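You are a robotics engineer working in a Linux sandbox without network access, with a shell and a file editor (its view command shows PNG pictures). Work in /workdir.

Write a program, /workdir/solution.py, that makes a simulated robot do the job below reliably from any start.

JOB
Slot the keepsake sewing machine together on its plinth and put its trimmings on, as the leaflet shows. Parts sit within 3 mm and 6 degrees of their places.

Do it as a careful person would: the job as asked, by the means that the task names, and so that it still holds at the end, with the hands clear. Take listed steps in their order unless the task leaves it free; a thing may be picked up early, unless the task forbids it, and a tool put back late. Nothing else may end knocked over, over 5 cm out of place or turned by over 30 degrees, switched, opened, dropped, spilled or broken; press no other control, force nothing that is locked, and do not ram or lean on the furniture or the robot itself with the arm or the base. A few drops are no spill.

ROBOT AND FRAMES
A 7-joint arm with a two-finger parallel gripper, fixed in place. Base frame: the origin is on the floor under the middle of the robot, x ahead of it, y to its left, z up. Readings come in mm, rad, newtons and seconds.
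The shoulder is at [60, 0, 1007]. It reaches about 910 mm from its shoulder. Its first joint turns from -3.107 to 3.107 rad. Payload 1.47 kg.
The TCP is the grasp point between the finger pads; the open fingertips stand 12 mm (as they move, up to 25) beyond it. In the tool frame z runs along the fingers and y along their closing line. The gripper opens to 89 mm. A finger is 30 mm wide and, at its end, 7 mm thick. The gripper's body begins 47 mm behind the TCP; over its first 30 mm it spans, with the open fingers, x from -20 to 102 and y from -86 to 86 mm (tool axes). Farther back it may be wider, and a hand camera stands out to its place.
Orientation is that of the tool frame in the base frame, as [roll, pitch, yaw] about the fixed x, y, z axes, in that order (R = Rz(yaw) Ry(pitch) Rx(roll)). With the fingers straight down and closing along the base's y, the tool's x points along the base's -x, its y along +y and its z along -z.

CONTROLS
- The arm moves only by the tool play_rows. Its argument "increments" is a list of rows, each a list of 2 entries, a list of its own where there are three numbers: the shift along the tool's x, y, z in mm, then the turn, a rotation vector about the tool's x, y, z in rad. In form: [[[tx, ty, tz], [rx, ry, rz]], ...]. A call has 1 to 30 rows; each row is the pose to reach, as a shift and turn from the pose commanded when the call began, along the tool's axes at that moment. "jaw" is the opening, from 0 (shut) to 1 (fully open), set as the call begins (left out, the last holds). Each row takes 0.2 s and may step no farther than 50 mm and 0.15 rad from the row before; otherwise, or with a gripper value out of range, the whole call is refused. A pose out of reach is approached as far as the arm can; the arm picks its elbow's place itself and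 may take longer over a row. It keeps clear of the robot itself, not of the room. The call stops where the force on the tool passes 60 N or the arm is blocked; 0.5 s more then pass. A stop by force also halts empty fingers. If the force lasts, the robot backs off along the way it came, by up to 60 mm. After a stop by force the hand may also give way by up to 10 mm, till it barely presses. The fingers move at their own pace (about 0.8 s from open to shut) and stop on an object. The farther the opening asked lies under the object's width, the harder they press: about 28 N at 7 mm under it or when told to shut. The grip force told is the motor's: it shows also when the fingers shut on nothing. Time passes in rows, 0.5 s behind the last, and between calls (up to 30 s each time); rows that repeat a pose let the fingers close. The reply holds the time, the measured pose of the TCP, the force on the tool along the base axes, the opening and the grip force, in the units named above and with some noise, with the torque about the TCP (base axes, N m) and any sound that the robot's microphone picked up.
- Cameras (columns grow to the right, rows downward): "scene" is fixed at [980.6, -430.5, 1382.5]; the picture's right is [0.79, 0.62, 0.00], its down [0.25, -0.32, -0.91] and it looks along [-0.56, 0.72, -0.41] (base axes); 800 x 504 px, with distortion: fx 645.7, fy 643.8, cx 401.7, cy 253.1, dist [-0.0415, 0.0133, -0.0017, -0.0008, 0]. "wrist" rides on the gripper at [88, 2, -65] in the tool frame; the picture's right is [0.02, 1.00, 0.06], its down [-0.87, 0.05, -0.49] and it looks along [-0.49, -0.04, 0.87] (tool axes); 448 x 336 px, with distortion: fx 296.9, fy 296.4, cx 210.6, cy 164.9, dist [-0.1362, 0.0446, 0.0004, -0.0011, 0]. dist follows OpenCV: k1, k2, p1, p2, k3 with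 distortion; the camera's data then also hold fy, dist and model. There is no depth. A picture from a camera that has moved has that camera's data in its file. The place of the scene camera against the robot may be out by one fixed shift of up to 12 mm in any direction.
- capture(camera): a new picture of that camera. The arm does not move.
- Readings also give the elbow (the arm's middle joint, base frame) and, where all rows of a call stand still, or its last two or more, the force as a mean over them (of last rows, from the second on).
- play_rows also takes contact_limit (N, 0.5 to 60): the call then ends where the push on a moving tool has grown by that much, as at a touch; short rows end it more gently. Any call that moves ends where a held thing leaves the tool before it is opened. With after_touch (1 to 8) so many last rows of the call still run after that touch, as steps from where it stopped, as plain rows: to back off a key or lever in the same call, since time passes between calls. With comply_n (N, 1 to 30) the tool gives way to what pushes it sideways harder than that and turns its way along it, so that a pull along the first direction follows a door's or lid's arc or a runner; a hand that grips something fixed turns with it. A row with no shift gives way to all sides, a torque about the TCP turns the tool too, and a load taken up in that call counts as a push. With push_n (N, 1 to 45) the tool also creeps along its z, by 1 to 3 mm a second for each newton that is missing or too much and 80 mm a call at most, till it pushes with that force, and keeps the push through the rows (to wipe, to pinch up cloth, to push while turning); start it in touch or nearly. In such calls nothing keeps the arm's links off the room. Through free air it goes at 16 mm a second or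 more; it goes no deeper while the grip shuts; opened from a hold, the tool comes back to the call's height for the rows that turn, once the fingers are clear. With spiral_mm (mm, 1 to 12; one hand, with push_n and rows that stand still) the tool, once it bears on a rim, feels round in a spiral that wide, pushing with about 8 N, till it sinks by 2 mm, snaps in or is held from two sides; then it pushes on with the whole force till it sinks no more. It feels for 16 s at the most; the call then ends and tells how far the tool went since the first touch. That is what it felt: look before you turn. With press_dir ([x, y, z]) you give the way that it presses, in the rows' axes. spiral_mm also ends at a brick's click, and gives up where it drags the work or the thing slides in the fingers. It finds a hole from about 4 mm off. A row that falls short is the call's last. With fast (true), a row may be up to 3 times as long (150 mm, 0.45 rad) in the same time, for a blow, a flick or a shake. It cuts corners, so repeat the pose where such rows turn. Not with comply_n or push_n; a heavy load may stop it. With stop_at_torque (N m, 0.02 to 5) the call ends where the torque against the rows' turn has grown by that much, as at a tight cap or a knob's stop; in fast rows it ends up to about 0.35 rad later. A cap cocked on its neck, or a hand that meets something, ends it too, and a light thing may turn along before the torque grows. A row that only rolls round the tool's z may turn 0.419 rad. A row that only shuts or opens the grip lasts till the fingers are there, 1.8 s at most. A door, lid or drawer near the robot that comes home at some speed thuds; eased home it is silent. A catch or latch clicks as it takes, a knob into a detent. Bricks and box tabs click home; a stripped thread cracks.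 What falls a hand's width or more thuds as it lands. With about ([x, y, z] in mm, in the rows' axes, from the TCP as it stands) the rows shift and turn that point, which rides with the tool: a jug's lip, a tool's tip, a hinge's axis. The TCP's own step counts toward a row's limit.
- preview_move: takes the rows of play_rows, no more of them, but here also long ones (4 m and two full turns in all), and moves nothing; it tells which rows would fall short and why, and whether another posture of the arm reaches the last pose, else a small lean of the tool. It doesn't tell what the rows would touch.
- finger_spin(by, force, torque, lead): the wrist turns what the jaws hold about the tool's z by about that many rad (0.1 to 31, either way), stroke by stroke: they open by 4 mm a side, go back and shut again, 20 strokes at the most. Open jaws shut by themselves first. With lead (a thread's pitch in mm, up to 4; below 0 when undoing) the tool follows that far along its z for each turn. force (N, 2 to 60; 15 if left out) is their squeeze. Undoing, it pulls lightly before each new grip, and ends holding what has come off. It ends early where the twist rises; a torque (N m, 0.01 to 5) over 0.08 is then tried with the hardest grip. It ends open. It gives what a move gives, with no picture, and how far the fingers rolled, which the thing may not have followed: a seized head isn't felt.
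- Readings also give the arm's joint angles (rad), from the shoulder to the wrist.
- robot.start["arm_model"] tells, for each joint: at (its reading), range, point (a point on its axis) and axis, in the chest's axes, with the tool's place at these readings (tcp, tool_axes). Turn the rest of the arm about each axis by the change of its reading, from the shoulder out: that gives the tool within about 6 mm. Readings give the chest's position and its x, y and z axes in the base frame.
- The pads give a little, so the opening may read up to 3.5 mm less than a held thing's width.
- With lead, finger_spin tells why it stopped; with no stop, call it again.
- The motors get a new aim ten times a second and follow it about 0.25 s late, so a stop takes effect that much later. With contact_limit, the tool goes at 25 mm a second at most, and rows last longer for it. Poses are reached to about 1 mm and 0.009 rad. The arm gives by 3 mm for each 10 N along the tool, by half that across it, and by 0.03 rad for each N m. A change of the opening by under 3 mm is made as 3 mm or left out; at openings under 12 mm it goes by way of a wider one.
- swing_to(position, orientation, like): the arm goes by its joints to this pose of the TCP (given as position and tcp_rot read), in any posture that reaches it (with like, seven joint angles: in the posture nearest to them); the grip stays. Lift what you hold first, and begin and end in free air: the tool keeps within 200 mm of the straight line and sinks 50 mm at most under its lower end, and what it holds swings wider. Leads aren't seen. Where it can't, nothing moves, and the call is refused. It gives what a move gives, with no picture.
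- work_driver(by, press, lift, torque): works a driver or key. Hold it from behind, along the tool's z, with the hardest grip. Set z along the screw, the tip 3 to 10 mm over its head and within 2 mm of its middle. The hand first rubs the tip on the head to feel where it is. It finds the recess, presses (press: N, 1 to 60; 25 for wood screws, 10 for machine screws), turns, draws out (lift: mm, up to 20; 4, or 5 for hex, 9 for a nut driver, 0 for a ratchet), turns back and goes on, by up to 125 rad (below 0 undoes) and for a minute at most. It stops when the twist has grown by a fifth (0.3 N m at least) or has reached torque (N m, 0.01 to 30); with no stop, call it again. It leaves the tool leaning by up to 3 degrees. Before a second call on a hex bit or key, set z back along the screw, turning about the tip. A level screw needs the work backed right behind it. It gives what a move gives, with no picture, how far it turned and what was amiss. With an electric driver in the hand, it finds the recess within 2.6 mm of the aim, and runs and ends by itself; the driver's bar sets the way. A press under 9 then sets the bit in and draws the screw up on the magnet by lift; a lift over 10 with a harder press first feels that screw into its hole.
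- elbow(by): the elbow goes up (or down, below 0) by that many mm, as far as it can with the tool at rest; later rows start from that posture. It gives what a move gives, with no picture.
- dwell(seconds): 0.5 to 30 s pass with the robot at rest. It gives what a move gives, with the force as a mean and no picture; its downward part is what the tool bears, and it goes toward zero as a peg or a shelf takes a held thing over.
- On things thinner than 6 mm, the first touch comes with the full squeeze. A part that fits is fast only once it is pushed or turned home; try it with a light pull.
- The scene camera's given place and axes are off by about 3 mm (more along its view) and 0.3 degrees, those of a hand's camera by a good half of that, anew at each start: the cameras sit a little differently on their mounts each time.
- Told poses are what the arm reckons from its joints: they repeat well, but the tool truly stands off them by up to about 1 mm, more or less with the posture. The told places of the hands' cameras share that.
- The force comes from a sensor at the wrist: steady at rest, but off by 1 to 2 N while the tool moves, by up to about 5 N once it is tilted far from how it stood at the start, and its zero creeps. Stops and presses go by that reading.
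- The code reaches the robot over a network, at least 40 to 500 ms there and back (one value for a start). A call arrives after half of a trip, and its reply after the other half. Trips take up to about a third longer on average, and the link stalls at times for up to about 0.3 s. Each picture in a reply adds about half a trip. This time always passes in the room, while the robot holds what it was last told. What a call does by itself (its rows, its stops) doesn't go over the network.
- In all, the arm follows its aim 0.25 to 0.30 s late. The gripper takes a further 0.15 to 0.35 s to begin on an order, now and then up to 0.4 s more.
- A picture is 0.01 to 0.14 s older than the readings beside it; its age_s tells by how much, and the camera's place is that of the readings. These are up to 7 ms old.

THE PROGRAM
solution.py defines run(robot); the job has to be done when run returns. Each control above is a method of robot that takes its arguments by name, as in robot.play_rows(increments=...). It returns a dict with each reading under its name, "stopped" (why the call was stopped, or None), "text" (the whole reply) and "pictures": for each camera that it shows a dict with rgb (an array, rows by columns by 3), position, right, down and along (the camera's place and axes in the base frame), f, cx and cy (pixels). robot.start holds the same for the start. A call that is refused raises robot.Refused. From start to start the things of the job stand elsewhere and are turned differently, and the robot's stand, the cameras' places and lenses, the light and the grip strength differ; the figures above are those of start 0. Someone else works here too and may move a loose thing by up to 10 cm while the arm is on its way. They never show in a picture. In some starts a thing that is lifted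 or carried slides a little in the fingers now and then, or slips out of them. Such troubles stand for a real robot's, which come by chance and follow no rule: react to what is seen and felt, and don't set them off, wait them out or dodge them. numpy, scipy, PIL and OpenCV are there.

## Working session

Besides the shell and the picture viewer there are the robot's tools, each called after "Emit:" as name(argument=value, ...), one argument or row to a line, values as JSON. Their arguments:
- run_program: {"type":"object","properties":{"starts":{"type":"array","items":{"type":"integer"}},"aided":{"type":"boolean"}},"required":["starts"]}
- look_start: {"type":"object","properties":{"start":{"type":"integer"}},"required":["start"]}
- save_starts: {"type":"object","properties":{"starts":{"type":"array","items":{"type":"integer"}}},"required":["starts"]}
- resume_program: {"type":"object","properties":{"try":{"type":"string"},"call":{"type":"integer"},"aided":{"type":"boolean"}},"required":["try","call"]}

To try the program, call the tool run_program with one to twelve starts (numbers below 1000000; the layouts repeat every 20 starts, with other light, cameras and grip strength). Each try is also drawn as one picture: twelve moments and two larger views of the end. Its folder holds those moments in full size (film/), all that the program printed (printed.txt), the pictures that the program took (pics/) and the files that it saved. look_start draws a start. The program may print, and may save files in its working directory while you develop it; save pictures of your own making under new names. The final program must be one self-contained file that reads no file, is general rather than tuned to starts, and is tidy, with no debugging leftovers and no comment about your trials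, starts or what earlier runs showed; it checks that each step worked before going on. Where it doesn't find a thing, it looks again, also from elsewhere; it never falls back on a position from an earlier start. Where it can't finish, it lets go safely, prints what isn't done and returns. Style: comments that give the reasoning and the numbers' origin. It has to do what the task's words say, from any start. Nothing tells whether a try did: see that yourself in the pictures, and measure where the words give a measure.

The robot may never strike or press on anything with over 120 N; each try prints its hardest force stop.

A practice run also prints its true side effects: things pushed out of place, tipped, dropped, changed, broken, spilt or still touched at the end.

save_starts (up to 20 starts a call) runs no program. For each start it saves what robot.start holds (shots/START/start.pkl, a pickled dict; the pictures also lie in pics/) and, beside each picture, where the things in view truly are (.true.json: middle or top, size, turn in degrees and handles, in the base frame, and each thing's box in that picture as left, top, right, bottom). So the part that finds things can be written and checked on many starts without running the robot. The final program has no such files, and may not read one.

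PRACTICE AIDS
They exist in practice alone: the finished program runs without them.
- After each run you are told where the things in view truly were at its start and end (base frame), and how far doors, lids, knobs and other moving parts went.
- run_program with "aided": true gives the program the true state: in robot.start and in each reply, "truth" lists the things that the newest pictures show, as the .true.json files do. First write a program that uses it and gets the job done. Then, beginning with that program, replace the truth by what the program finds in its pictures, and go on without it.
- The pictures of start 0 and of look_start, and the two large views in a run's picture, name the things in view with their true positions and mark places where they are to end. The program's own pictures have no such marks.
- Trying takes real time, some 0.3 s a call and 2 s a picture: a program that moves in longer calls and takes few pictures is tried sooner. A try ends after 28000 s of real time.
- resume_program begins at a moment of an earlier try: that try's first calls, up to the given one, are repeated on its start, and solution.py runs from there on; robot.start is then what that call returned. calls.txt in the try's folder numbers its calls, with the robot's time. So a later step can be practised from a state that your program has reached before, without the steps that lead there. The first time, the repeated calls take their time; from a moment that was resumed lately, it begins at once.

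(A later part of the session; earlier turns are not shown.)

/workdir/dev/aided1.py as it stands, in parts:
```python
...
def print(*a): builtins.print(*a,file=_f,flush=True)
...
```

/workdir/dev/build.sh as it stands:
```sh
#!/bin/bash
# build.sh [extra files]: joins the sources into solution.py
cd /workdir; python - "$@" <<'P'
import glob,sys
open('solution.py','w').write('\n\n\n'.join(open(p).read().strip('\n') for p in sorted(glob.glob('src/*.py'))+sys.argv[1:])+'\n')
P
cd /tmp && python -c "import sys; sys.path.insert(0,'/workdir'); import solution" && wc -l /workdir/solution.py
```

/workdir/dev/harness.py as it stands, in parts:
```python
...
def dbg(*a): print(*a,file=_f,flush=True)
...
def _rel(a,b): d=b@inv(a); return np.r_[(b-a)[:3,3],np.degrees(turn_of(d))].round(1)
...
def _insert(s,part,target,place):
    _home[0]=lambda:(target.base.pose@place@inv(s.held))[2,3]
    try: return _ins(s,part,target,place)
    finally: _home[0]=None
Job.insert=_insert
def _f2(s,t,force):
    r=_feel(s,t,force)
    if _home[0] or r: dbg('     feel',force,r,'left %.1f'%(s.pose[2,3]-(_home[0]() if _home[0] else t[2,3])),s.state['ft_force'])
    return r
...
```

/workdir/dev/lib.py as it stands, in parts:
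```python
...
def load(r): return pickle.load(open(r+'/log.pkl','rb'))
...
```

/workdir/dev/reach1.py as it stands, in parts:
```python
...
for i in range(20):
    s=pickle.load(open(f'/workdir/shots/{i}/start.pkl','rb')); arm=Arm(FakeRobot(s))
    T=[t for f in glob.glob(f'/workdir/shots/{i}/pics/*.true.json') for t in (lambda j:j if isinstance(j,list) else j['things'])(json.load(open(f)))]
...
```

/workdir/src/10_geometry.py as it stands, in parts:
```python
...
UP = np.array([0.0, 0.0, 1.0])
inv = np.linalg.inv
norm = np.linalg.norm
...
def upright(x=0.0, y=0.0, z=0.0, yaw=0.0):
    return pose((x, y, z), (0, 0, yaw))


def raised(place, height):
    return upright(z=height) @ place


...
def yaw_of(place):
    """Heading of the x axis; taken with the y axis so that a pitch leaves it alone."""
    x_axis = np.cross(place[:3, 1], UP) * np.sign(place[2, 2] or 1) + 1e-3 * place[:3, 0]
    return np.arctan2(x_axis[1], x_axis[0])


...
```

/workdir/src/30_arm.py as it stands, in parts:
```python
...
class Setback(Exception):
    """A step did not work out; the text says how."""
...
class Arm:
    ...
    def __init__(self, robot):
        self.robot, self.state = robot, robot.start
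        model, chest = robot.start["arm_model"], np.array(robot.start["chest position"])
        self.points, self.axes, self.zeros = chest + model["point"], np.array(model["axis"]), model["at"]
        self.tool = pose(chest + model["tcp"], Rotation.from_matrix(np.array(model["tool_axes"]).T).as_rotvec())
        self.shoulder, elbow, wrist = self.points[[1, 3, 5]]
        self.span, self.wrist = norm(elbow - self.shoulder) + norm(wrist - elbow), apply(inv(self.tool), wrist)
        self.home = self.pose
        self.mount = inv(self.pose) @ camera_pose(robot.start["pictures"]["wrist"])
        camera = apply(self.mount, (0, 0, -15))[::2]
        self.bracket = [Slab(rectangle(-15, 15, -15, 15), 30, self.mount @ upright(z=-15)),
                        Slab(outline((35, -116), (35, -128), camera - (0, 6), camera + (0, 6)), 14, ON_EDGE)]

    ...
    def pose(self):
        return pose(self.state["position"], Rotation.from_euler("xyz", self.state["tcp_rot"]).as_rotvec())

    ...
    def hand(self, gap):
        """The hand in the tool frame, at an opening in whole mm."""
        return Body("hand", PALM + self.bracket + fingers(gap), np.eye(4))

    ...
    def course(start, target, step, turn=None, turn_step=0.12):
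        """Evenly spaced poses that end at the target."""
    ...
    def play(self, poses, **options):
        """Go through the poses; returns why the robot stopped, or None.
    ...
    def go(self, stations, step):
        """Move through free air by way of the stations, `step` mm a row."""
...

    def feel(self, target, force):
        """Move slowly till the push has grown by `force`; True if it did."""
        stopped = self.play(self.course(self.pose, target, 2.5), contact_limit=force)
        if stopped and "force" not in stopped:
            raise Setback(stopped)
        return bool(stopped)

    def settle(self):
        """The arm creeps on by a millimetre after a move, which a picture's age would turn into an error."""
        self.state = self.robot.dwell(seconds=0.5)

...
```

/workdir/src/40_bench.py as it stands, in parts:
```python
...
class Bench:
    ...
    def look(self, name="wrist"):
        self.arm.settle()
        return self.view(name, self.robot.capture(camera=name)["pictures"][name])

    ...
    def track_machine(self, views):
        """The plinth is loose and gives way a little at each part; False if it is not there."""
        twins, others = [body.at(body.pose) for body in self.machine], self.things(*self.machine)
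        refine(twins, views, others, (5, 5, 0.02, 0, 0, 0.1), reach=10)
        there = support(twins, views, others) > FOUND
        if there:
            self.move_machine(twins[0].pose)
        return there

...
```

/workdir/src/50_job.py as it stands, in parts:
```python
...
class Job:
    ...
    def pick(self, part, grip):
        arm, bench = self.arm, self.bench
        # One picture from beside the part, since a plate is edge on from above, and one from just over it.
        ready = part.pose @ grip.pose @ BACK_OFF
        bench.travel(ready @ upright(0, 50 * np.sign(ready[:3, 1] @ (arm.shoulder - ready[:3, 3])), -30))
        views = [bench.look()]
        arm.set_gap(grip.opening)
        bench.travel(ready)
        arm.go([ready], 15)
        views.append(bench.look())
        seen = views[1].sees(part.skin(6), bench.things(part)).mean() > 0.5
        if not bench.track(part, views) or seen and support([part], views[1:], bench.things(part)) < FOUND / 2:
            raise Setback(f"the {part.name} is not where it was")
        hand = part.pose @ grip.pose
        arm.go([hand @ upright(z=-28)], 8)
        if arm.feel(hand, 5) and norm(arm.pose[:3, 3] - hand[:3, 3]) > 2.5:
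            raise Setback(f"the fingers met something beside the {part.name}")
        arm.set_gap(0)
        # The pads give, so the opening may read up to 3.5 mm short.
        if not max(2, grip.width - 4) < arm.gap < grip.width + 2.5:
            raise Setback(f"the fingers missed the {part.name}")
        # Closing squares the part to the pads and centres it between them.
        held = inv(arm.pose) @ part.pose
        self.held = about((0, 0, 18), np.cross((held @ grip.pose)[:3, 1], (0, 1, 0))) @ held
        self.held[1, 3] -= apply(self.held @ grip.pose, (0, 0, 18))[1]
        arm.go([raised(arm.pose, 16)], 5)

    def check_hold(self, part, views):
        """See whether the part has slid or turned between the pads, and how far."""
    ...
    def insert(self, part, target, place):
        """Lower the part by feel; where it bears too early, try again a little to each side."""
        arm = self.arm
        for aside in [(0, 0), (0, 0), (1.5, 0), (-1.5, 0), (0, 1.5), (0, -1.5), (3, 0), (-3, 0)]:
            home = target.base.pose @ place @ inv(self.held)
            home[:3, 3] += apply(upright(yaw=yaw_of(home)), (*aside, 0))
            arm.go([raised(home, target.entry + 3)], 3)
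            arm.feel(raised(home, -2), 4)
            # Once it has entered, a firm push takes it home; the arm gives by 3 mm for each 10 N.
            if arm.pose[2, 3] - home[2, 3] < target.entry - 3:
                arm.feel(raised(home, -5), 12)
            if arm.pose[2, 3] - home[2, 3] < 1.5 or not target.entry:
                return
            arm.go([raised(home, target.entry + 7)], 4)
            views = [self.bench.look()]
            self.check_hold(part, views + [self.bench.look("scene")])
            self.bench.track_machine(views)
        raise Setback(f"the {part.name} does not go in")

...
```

View /workdir/pics/m.png

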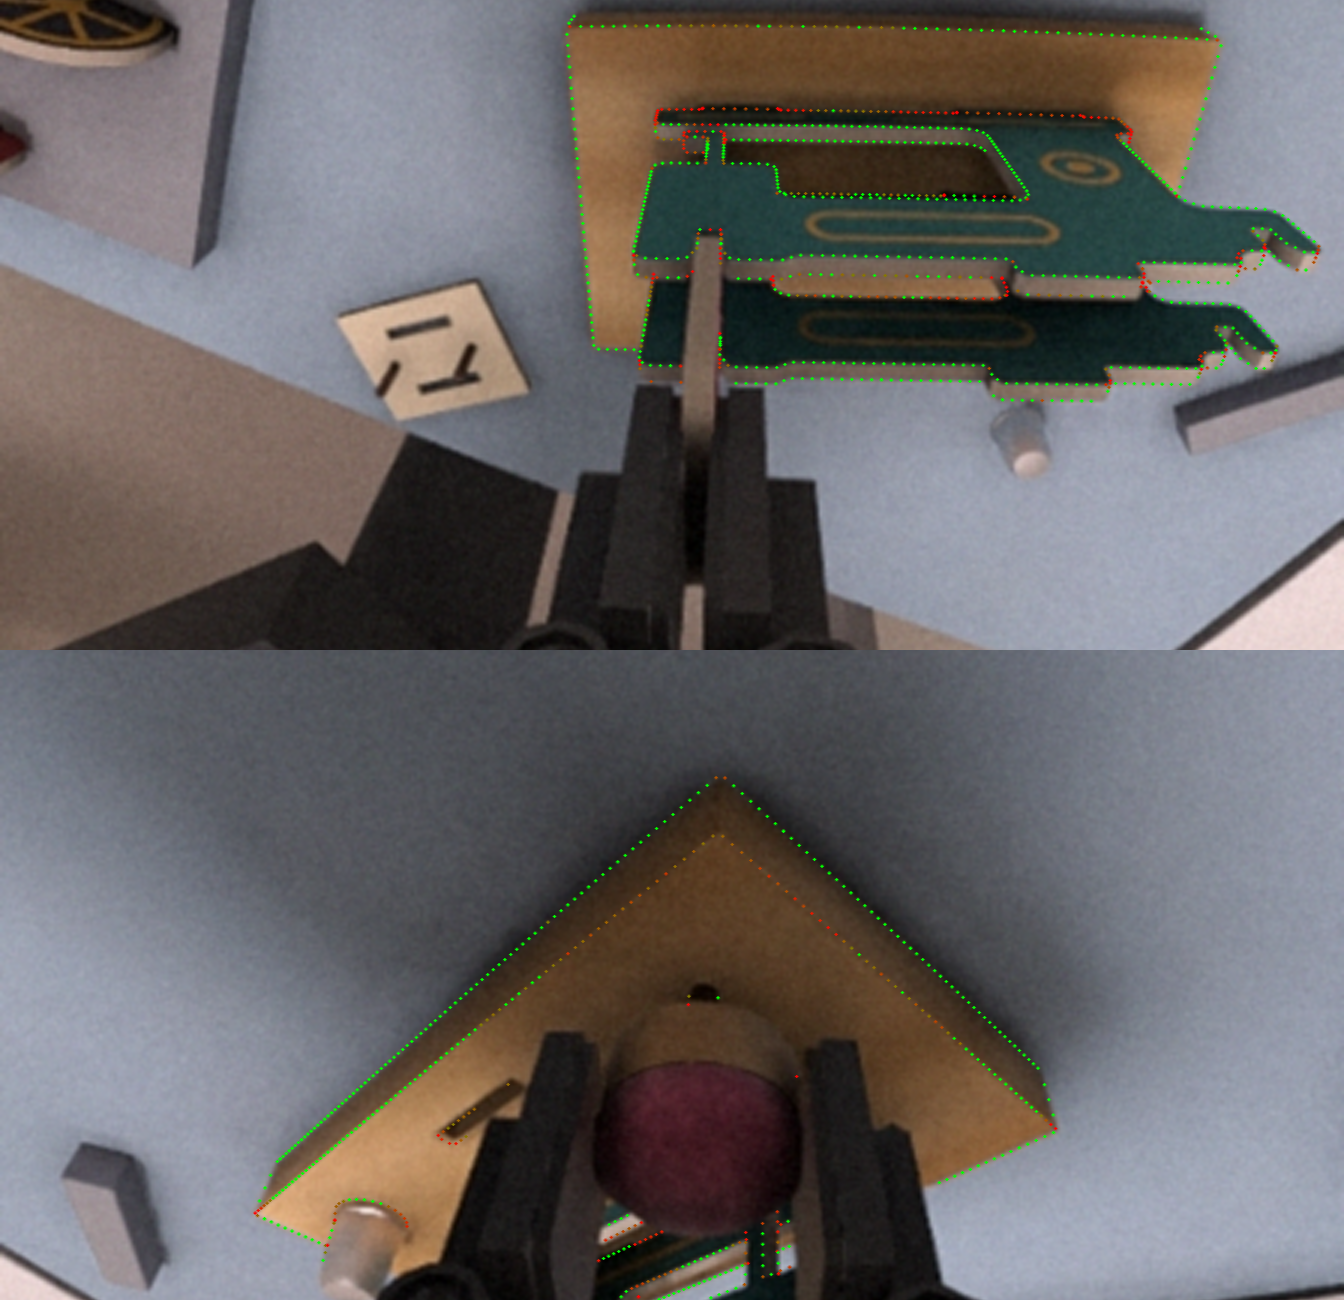

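```bash
cd /workdir; grep -n -B3 -A12 "spiral" dev/aided1.py | cut -c1-220 | head -50; grep -h -i "spiral\|felt\|sank" runs/00[789]*/dbg.txt | cut -c1-330 | head -12; grep -h "feel" runs/012_start30/dbg.txt runs/012_start26/dbg.txt | awk '{print $2,$3,$5}' | tr '\n' ';'
```

```text
140-        if arm.pose[2,3]-F[2,3]>1.5:
141-            arm.move(raised(F,-3),1.5,contact_limit=12); st('down2 left %.1f'%(arm.pose[2,3]-F[2,3]))
142-        if arm.pose[2,3]-F[2,3]>2.5:
143:            arm.play([STILL]*3,push_n=12,spiral_mm=3,press_dir=(arm.pose[:3,:3].T@-UP).tolist()); st('spiral left %.1f'%(arm.pose[2,3]-F[2,3]))
144-        arm.set_gap(max(13,width+7)); arm.move(arm.pose@upright(z=-40),8)
145-        b.pose=plinth.frame(*seat)
146-        gg=cap(n+' done'); ts=sorted(gg(keys.get(n,(n,0))[0]),key=lambda t:norm(t['centre']-b.middle))
147-        if gg('plinth'): plinth.pose=tb(gg('plinth')[0],'plinth',PLINTH,s).pose;b.pose=plinth.frame(*seat)
148-        if ts: print('   RESULT',np.round(plinth.pose[:3,:3].T@(ts[0]['centre']-b.middle),1),ts[0]['tilt'])
149-        arm.move(arm.pose@upright(z=-50))
150-    travel(aim(plinth.middle+[0,0,50],arm.bearing(plinth.middle)+2.6,290)); cap('end'); cap('endS','scene')
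   spiral left -0.1  [327.6 527.4 837.7] [-2.9, -0.1, 7.1] [-0.01, -0.05, 0.06] 4.1 21.5 ['mean force: [-0.15, -0.53, 7.5]', 'the tool went since the first touch: [1.0, 2.8, -0.4]']
   spiral left 54.0  [336.8 509.2 838.1] [-2.5, 0.3, 9.1] [0.2, -0.2, 0.08] 26.0 16.5 ['mean force: [-0.57, 0.44, 8.04]', 'the tool went since the first touch: [1.9, 1.3, 0.2]']
   spiral left 15.8  [346.8 453.1 867. ] [-0.7, 0.2, 9.0] [0.07, -0.02, 0.01] 3.6 23.8 ['mean force: [-0.55, 0.32, 7.82]', 'the tool went since the first touch: [0.7, 2.6, -0.7]']
   spiral left 3.9  [377.8 415.1 858.6] [-1.7, 1.7, 7.9] [0.11, 0.06, 0.05] 31.3 25.6 ['mean force: [-0.01, -0.02, 8.27]', 'the tool went since the first touch: [2.2, -1.8, -0.3]']
   spiral left 12.1 stopped in row 3: it sank and bears again, or is held from two sides; the commanded pose i [433.1 434.8 789. ] [0.3, 0.7, 1.5] [-0.06, -0.02, 0.02] 50.4 25.4 ['mean force: [0.4, 1.23, 7.91]', 'the tool went since the first touch: [2.2, 1.4, -12.2]']
   spiral left 10.4 stopped in row 3: it sank and bears again, or is held from two sides; the commanded pose i [127.7 526.7 789.6] [0.1, -0.6, 2.4] [0.01, 0.09, 0.01] 52.1 27.8 ['mean force: [-0.45, -0.28, 6.85]', 'the tool went since the first touch: [-0.8, 4.5, -57.8]', 'stops so far: 2, the hardest at 73 N']
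   spiral left 5.1  [444.  407.6 834. ] [2.5, 0.3, 6.6] [0.29, 0.08, -0.06] 3.6 25.4 ['mean force: [0.15, -0.46, 7.7]', 'the tool went since the first touch: [-0.5, -3.7, -2.7]']
   spiral left -0.9  [431.1 393.3 828. ] [1.7, 1.5, 7.2] [0.08, -0.14, 0.05] 3.6 25.7 ['mean force: [-0.28, -0.11, 7.53]', 'the tool went since the first touch: [2.7, -2.4, -0.1]']
   spiral left -2.3 stopped in row 3: it sank and bears again, or is held from two sides; the commanded pose i [456.5 389.7 854.4] [-0.3, -0.4, 0.6] [-0.01, 0.0, -0.01] 15.8 27.6 ['mean force: [0.12, -0.47, 6.54]', 'the tool went since the first touch: [-0.5, 5.4, -16.8]']
   spiral left -0.9  [400.6 377.6 777.1] [-0.1, 1.7, 6.8] [0.02, -0.06, -0.02] 50.2 27.7 ['mean force: [0.04, -0.47, 7.53]', 'the tool went since the first touch: [3.1, -2.2, -0.1]']
   spiral left -1.4  [527.1 271.2 793.8] [-2.5, 1.0, 7.5] [0.09, 0.03, 0.02] 50.4 27.1 ['mean force: [-0.42, -0.15, 7.67]', 'the tool went since the first touch: [2.0, 2.6, -0.4]']
   spiral left 0.2  [583.9 351.  836.5] [-1.2, 2.2, 7.2] [-0.14, -0.12, -0.06] 3.8 25.9 ['mean force: [-0.44, -0.01, 7.52]', 'the tool went since the first touch: [2.6, -2.8, -0.3]']
4 True 0.7;12 False 0.8;4 True 0.4;12 False 0.4;4 False -0.0;12 False -0.3;4 True 0.0;12 False 0.0;4 True 0.4;12 False 0.1;4 True 3.4;4 True 0.7;12 False 0.6;4 False 0.4;12 False 0.5;4 False 0.6;12 False 0.5;4 True 0.4;12 False 0.4;4 False -0.5;12 False -0.5;4 False -0.1;12 False -0.0;4 False -0.9;12 False -0.8;4 False -0.8;12 False -0.8;4 True 0.6;12 True 0.7;4 True 0.0;12 False -0.1;4 True 0.9;12 False 0.9;4 True 1.1;12 False 1.0;4 False -0.0;12 False 0.2;4 True 0.9;12 False 0.8;4 True 0.6;12 False 0.6;4 False 0.0;12 False 0.2;4 False 0.1;12 False 0.2;4 False 0.3;12 False 0.2;4 True -0.6;12 False -0.4;4 False 1.0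;12 False 0.6;4 False 0.4;12 False 0.3;4 False 0.2;12 False -0.0;4 False -0.0;12 False -0.0;4 False -0.5;12 False -0.6;4 True 0.0;12 False 0.1;4 False -0.3;12 False -0.3;4 False -0.0;12 False -0.0;4 False -0.2;12 False -0.2;4 False -0.3;12 False -0.4;4 False -0.3;12 False -0.3;4 False 0.4;12 False 0.4;4 False 0.0;12 False 0.0;
```

```bash
cd /workdir && python - <<'E'
p='src/30_arm.py'; s=open(p).read()
s=s.replace('''    def feel(self, target, force):
        """Move slowly till the push has grown by `force`; True if it did."""
        stopped = self.play(self.course(self.pose, target, 2.5), contact_limit=force)
        if stopped and "force" not in stopped:
            raise Setback(stopped)
        return bool(stopped)
''','''    def feel(self, target, force, **options):
        """Move slowly till the push has grown by `force`; returns how far short of the target the hand ends."""
        stopped = self.play(self.course(self.pose, target, 2.5), contact_limit=force, **options)
        if stopped and "force" not in stopped:
            raise Setback(stopped)
        short = (self.pose - target)[:3, 3]
        if not stopped and norm(short) > 1.2:       # the arm is left sprung; later rows would carry that on
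            self.play([pose(short) @ self.pose])
        return norm(short)
''')
open(p,'w').write(s)
p='src/50_job.py'; s=open(p).read()
s=s.replace("if arm.feel(hand, 5) and norm(arm.pose[:3, 3] - hand[:3, 3]) > 2.5:","if arm.feel(hand, 5) > 2.5:")
open(p,'w').write(s)
p='src/40_bench.py'; s=open(p).read()
s=s.replace("(5, 5, 0.02, 0, 0, 0.1)","(5, 5, 0.3, 0, 0, 0.1)")
open(p,'w').write(s)
p='dev/harness.py'; s=open(p).read()
s=s.replace('''def _f2(s,t,force):
    r=_feel(s,t,force)
    if _home[0] or r: dbg('     feel',force,r,''','''def _f2(s,t,force,**k):
    r=_feel(s,t,force,**k)
    if _home[0] or r>1.2: dbg('     feel',force,''')
open(p,'w').write(s)
import pickle
print([(i,int(pickle.load(open(f'shots/{i}/start.pkl','rb'))['position'][0]//10)%4) for i in range(20)])
E
cat > dev/x_insert.py <<'E'
def _insert_x(self,part,target,place):
    arm=self.arm; M=int(_log[0][1]['position'][0]//10)%4
    if target.base is self.bench.plinth and part.name not in ('purple spool',) and not (part.name=='side' and len(self.bench.machine)==2) and not getattr(part,'tested',0):
      part.tested=1
      for aside in [(1.2,0),(0,1.2),(-2,0),(0,-2),(3,0),(0,3)]:
        home=target.base.pose@place@inv(self.held); R=upright(yaw=yaw_of(home))[:3,:3]; true=home.copy()
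        home[:3,3]+=R@(*aside,0)
        arm.go([raised(home,target.entry+3)],3); arm.settle(); f0=np.array(arm.state['ft_force']); t0=arm.state['time_s']; out=[]
        st=lambda:((arm.pose-true)[:3,3]@R).round(1)
        if M==0: arm.feel(raised(home,-3),14)
        if M==1: out.append(arm.play(arm.course(arm.pose,raised(home,-2),2),contact_limit=14,comply_n=3))
        if M==2:
            arm.feel(raised(home,-2),4); out.append(st())
            if st()[2]>1.5: out.append(str(arm.play([arm.pose]*3,push_n=10,spiral_mm=4,press_dir=(-UP@arm.pose[:3,:3]).tolist()))[15:50])
        if M==3:
            arm.feel(raised(home,-2),4); out.append(st())
            if st()[2]>1.5:
                arm.play([raised(arm.pose,-2.5)]*4)
                for k in range(7):
                    f=np.array(arm.state['ft_force'])-f0; out+=['\n            ',st(),(f@R).round(1)]
                    if st()[2]<1.2: break
                    d=np.r_[np.clip(0.3*f[:2],-1,1),-np.clip((10-f[2])*.3,-1,3)]
                    arm.play([pose(d)@arm.pose]*4)
        end=st(); dt=arm.state['time_s']-t0; p0=self.bench.plinth.pose
        arm.play(arm.course(arm.pose,raised(arm.pose,target.entry+9-end[2]),4))
        views=[self.bench.look()]; self.bench.track_machine(views); self.check_hold(part,views+[self.bench.look('scene')])
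        dbg('XX M%d'%M,part.name,aside,'end',end,'%.0fs'%dt,'plinth',_rel(p0,self.bench.plinth.pose)[[0,1,5]],*out)
    return _insert(self,part,target,place)
Job.insert=_insert_x
E
sed -i 's/arm.feel(raised(home, -2), 4)/arm.feel(raised(home, -2), 10)/' src/50_job.py; dev/build.sh dev/harness.py dev/x_insert.py
```

```text
[(0, 3), (1, 0), (2, 0), (3, 3), (4, 3), (5, 0), (6, 0), (7, 0), (8, 2), (9, 0), (10, 1), (11, 0), (12, 0), (13, 1), (14, 2), (15, 3), (16, 1), (17, 0), (18, 0), (19, 0)]
1588 /workdir/solution.py
```

Emit:
run_program(
  starts=[3,4,9,13,14],
  aided=true,
)

```text
start 3: the program ran to its end; ended at 1227 s after 977 calls; force stops 0; side effects: none; picture: runs/013_start3/film.png
truly, at the start (base frame, mm): slotted plinth middle [417.0, 404.0, 745.0], turned -48.0 degrees; machine side middle [268.0, 558.0, 782.0], turned -49.0 degrees; machine side middle [233.0, 528.0, 782.0], turned -49.0 degrees; pink head plate middle [165.0, 532.0, 755.0], turned 131.0 degrees; hand wheel middle [217.0, 471.0, 758.0], turned 131.0 degrees; heart sign middle [154.0, 469.0, 755.0], turned 131.0 degrees; spool deck middle [594.0, 320.0, 742.0], turned -14.0 degrees; yellow miniature spool middle [273.0, 374.0, 742.0], turned -171.0 degrees; purple miniature spool middle [516.0, 230.0, 742.0], turned -110.0 degrees; pink pincushion middle [537.0, 347.0, 744.0], turned 125.0 degrees; silver thimble middle [425.0, 514.0, 741.0], turned 48.0 degrees; grey parts stand middle [209.0, 516.0, 739.0], turned -49.0 degrees; small cream petal ring middle [65.0, 551.0, 739.0], turned 37.0 degrees; keepsake leaflet middle [534.0, 589.0, 884.0], turned -32.0 degrees; leaf spray middle [142.0, 656.0, 738.0], turned -32.0 degrees; large red petal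 ring middle [-7.0, 596.0, 741.0], turned -9.0 degrees
truly, at the end (base frame, mm): slotted plinth middle [407.0, 397.0, 745.0], turned -46.0 degrees; machine side middle [413.0, 394.0, 782.0], turned -46.0 degrees; machine side middle [429.0, 409.0, 782.0], turned -46.0 degrees; pink head plate middle [387.0, 437.0, 820.0], turned 44.0 degrees; hand wheel middle [459.0, 361.0, 813.0], turned 44.0 degrees; heart sign middle [384.0, 375.0, 755.0], turned 134.0 degrees; spool deck middle [430.0, 392.0, 833.0], turned -46.0 degrees; yellow miniature spool middle [421.0, 402.0, 836.0], turned -168.0 degrees; purple miniature spool middle [440.0, 382.0, 836.0], turned -112.0 degrees; pink pincushion middle [350.0, 420.0, 759.0], turned 29.0 degrees; silver thimble middle [427.0, 340.0, 756.0], turned 166.0 degrees; grey parts stand middle [209.0, 516.0, 739.0], turned -49.0 degrees; small cream petal ring middle [65.0, 551.0, 739.0], turned 37.0 degrees; keepsake leaflet middle [534.0, 589.0, 884.0], turned -32.0 degrees; leaf spray middle [142.0, 656.0, 738.0], turned -32.0 degrees; large red petal ring middle [-7.0, 596.0, 741.0], turned -9.0 degrees

start 4: the program ran to its end; ended at 991 s after 572 calls; force stops 0; side effects: none; picture: runs/013_start4/film.png
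truly, at the start (base frame, mm): slotted plinth middle [397.0, 411.0, 745.0], turned 135.0 degrees; machine side middle [177.0, 572.0, 783.0], turned -7.0 degrees; machine side middle [171.0, 525.0, 783.0], turned -7.0 degrees; pink head plate middle [118.0, 482.0, 755.0], turned 173.0 degrees; hand wheel middle [198.0, 472.0, 758.0], turned 173.0 degrees; heart sign middle [153.0, 428.0, 756.0], turned 173.0 degrees; spool deck middle [393.0, 199.0, 742.0], turned -39.0 degrees; yellow miniature spool middle [416.0, 290.0, 742.0], turned -35.0 degrees; purple miniature spool middle [248.0, 282.0, 742.0], turned -45.0 degrees; pink pincushion middle [292.0, 339.0, 744.0], turned -157.0 degrees; silver thimble middle [326.0, 284.0, 742.0], turned 57.0 degrees; grey parts stand middle [161.0, 500.0, 739.0], turned -7.0 degrees; small cream petal ring middle [-15.0, 545.0, 740.0], turned 35.0 degrees; leaf spray middle [66.0, 648.0, 738.0], turned -34.0 degrees; large red petal ring middle [-85.0, 593.0, 740.0], turned -11.0 degrees; small purple petal ring middle [-31.0, 683.0, 740.0], turned 12.0 degrees
truly, at the end (base frame, mm): slotted plinth middle [396.0, 406.0, 745.0], turned 135.0 degrees; machine side middle [390.0, 410.0, 783.0], turned 135.0 degrees; machine side middle [374.0, 394.0, 783.0], turned 135.0 degrees; pink head plate middle [417.0, 367.0, 821.0], turned -135.0 degrees; hand wheel middle [499.0, 254.0, 734.0], turned 160.0 degrees; heart sign middle [151.0, 428.0, 756.0], turned 173.0 degrees; spool deck middle [393.0, 199.0, 742.0], turned -39.0 degrees; yellow miniature spool middle [416.0, 290.0, 742.0], turned -35.0 degrees; purple miniature spool middle [248.0, 282.0, 742.0], turned -45.0 degrees; pink pincushion middle [292.0, 339.0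, 744.0], turned -157.0 degrees; silver thimble middle [326.0, 284.0, 742.0], turned 57.0 degrees; grey parts stand middle [161.0, 500.0, 739.0], turned -7.0 degrees; small cream petal ring middle [-15.0, 545.0, 740.0], turned 35.0 degrees; leaf spray middle [66.0, 648.0, 738.0], turned -34.0 degrees; large red petal ring middle [-85.0, 593.0, 740.0], turned -11.0 degrees; small purple petal ring middle [-31.0, 683.0, 740.0], turned 12.0 degrees
Looking again: the side did not stay as it was put.
Looking again: stopped in row 5: the held thing left the tool; the commanded pose is now the measured one.
Stopped: the hand wheel could not be put in its place.  Not done: hand wheel, spool deck, yellow spool, purple spool, thimble, pincushion, heart sign.

start 9: the program ran to its end; ended at 10 s after 3 calls; force stops 0; side effects: none; picture: runs/013_start9/film.png
truly, at the start (base frame, mm): slotted plinth middle [168.0, 496.0, 746.0], turned -124.0 degrees; machine side middle [22.0, 591.0, 785.0], turned -19.0 degrees; machine side middle [7.0, 545.0, 785.0], turned -19.0 degrees; pink head plate middle [-57.0, 513.0, 757.0], turned 161.0 degrees; hand wheel middle [22.0, 486.0, 760.0], turned 161.0 degrees; heart sign middle [-33.0, 451.0, 757.0], turned 161.0 degrees; spool deck middle [381.0, 310.0, 743.0], turned 26.0 degrees; yellow miniature spool middle [354.0, 378.0, 743.0], turned -135.0 degrees; purple miniature spool middle [107.0, 346.0, 743.0], turned -9.0 degrees; pink pincushion middle [269.0, 453.0, 745.0], turned -131.0 degrees; silver thimble middle [279.0, 351.0, 743.0], turned 173.0 degrees; keepsake leaflet middle [311.0, 619.0, 878.0], turned -30.0 degrees; grey rest middle [369.0, 424.0, 739.0], turned -16.0 degrees;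 grey parts stand middle [-9.0, 522.0, 740.0], turned -19.0 degrees
truly, at the end (base frame, mm): slotted plinth middle [168.0, 496.0, 746.0], turned -124.0 degrees; machine side middle [22.0, 591.0, 785.0], turned -19.0 degrees; machine side middle [7.0, 545.0, 785.0], turned -19.0 degrees; pink head plate middle [-57.0, 513.0, 757.0], turned 161.0 degrees; hand wheel middle [22.0, 486.0, 760.0], turned 161.0 degrees; heart sign middle [-33.0, 451.0, 757.0], turned 161.0 degrees; spool deck middle [381.0, 310.0, 743.0], turned 26.0 degrees; yellow miniature spool middle [354.0, 378.0, 743.0], turned -135.0 degrees; purple miniature spool middle [107.0, 346.0, 743.0], turned -9.0 degrees; pink pincushion middle [269.0, 453.0, 745.0], turned -131.0 degrees; silver thimble middle [279.0, 351.0, 743.0], turned 173.0 degrees; keepsake leaflet middle [311.0, 619.0, 878.0], turned -30.0 degrees; grey rest middle [369.0, 424.0, 739.0], turned -16.0 degrees
Stopped: the arm fell short.  Not done: side, side, head plate, hand wheel, spool deck, yellow spool, purple spool, thimble, pincushion, heart sign.

start 13: the program crashed; ended at 1212 s after 708 calls; force stops 0; side effects: none; picture: runs/013_start13/film.png
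truly, at the start (base frame, mm): slotted plinth middle [411.0, 223.0, 763.0], turned 42.0 degrees; machine side middle [243.0, 475.0, 803.0], turned -42.0 degrees; machine side middle [210.0, 438.0, 803.0], turned -42.0 degrees; pink head plate middle [138.0, 433.0, 774.0], turned 138.0 degrees; hand wheel middle [201.0, 376.0, 777.0], turned 138.0 degrees; heart sign middle [135.0, 366.0, 775.0], turned 138.0 degrees; spool deck middle [543.0, 151.0, 761.0], turned 5.0 degrees; yellow miniature spool middle [451.0, 117.0, 761.0], turned 56.0 degrees; purple miniature spool middle [458.0, 63.0, 761.0], turned -42.0 degrees; pink pincushion middle [311.0, 384.0, 763.0], turned 146.0 degrees; silver thimble middle [398.0, 355.0, 760.0], turned -27.0 degrees; grey rest middle [608.0, 233.0, 756.0], turned 16.0 degrees; keepsake leaflet middle [492.0, 477.0, 885.0], turned -41.0 degrees; grey parts stand middle [187.0, 422.0, 758.0], turned -42.0 degrees
truly, at the end (base frame, mm): slotted plinth middle [419.0, 229.0, 763.0], turned 42.0 degrees; machine side middle [423.0, 235.0, 803.0], turned 42.0 degrees; machine side middle [408.0, 253.0, 803.0], turned 42.0 degrees; pink head plate middle [377.0, 209.0, 843.0], turned 132.0 degrees; hand wheel middle [459.0, 283.0, 836.0], turned 132.0 degrees; heart sign middle [135.0, 365.0, 775.0], turned 138.0 degrees; spool deck middle [427.0, 254.0, 857.0], turned 42.0 degrees; yellow miniature spool middle [416.0, 244.0, 861.0], turned 78.0 degrees; purple miniature spool middle [438.0, 264.0, 861.0], turned -51.0 degrees; pink pincushion middle [311.0, 384.0, 763.0], turned 146.0 degrees; silver thimble middle [482.0, 248.0, 776.0], turned -36.0 degrees; grey rest middle [608.0, 233.0, 756.0], turned 16.0 degrees;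 keepsake leaflet middle [492.0, 477.0, 885.0], turned -41.0 degrees; grey parts stand middle [187.0, 422.0, 758.0], turned -42.0 degrees
Looking again: stopped in row 15: the held thing left the tool; the commanded pose is now the measured one.
Looking again: stopped in row 11: the held thing left the tool; the commanded pose is now the measured one.
Looking again: no grip reaches the thimble.
Looking again: no grip reaches the thimble.
Looking again: stopped in row 18: the arm was blocked (arm near the robot's body); the commanded pose is now the measured one.
Looking again: row 1 steps farther than a row can; nothing moved.
Stopped: the arm fell short.  Not done: thimble, pincushion, heart sign.
Traceback (most recent call last):
  File "solution.py", line 1554, in run
    _run(r)
    ~~~~^^^
  File "solution.py", line 1477, in run
    bench.travel(job.arm.home)
    ~~~~~~~~~~~~^^^^^^^^^^^^^^
  File "solution.py", line 1008, in travel
    arm.go([raised(place, height - place[2, 3]) for place, height in zip(course, needed)], 20 if load else 35)
    ~~~~~~^^^^^^^^^^^^^^^^^^^^^^^^^^^^^^^^^^^^^^^^^^^^^^^^^^^^^^^^^^^^^^^^^^^^^^^^^^^^^^^^^^^^^^^^^^^^^^^^^^^^
  File "solution.py", line 906, in go
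    raise Setback("the arm fell short")
<run_path>.Setback: the arm fell short

start 14: the program ran to its end; ended at 1237 s after 722 calls; force stops 0; side effects: none; picture: runs/013_start14/film.png
truly, at the start (base frame, mm): slotted plinth middle [491.0, 361.0, 758.0], turned -93.0 degrees; machine side middle [317.0, 558.0, 798.0], turned -31.0 degrees; machine side middle [292.0, 517.0, 798.0], turned -31.0 degrees; pink head plate middle [223.0, 498.0, 769.0], turned 149.0 degrees; hand wheel middle [295.0, 455.0, 772.0], turned 149.0 degrees; heart sign middle [233.0, 432.0, 769.0], turned 149.0 degrees; spool deck middle [619.0, 326.0, 763.0], turned 73.0 degrees; yellow miniature spool middle [367.0, 306.0, 755.0], turned 75.0 degrees; purple miniature spool middle [540.0, 177.0, 755.0], turned 18.0 degrees; pink pincushion middle [372.0, 449.0, 758.0], turned -125.0 degrees; silver thimble middle [578.0, 243.0, 755.0], turned -146.0 degrees; grey rest middle [594.0, 325.0, 750.0], turned -77.0 degrees; keepsake leaflet middle [549.0, 573.0, 897.0], turned -34.0 degrees
truly, at the end (base frame, mm): slotted plinth middle [490.0, 388.0, 758.0], turned -93.0 degrees; machine side middle [492.0, 381.0, 798.0], turned -93.0 degrees; machine side middle [515.0, 379.0, 798.0], turned -93.0 degrees; pink head plate middle [507.0, 431.0, 837.0], turned 177.0 degrees; hand wheel middle [500.0, 322.0, 830.0], turned 177.0 degrees; heart sign middle [233.0, 432.0, 769.0], turned 149.0 degrees; spool deck middle [503.0, 365.0, 850.0], turned 87.0 degrees; yellow miniature spool middle [503.0, 404.0, 845.0], turned -128.0 degrees; purple miniature spool middle [540.0, 177.0, 755.0], turned 18.0 degrees; pink pincushion middle [372.0, 449.0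, 758.0], turned -125.0 degrees; silver thimble middle [578.0, 243.0, 755.0], turned -146.0 degrees; grey rest middle [594.0, 325.0, 750.0], turned -77.0 degrees; keepsake leaflet middle [549.0, 573.0, 897.0], turned -34.0 degrees
Looking again: the side does not go in.
Looking again: the yellow spool does not go in.
Looking again: the arm fell short.
Stopped: the arm fell short.  Not done: yellow spool, purple spool, thimble, pincushion, heart sign.
```

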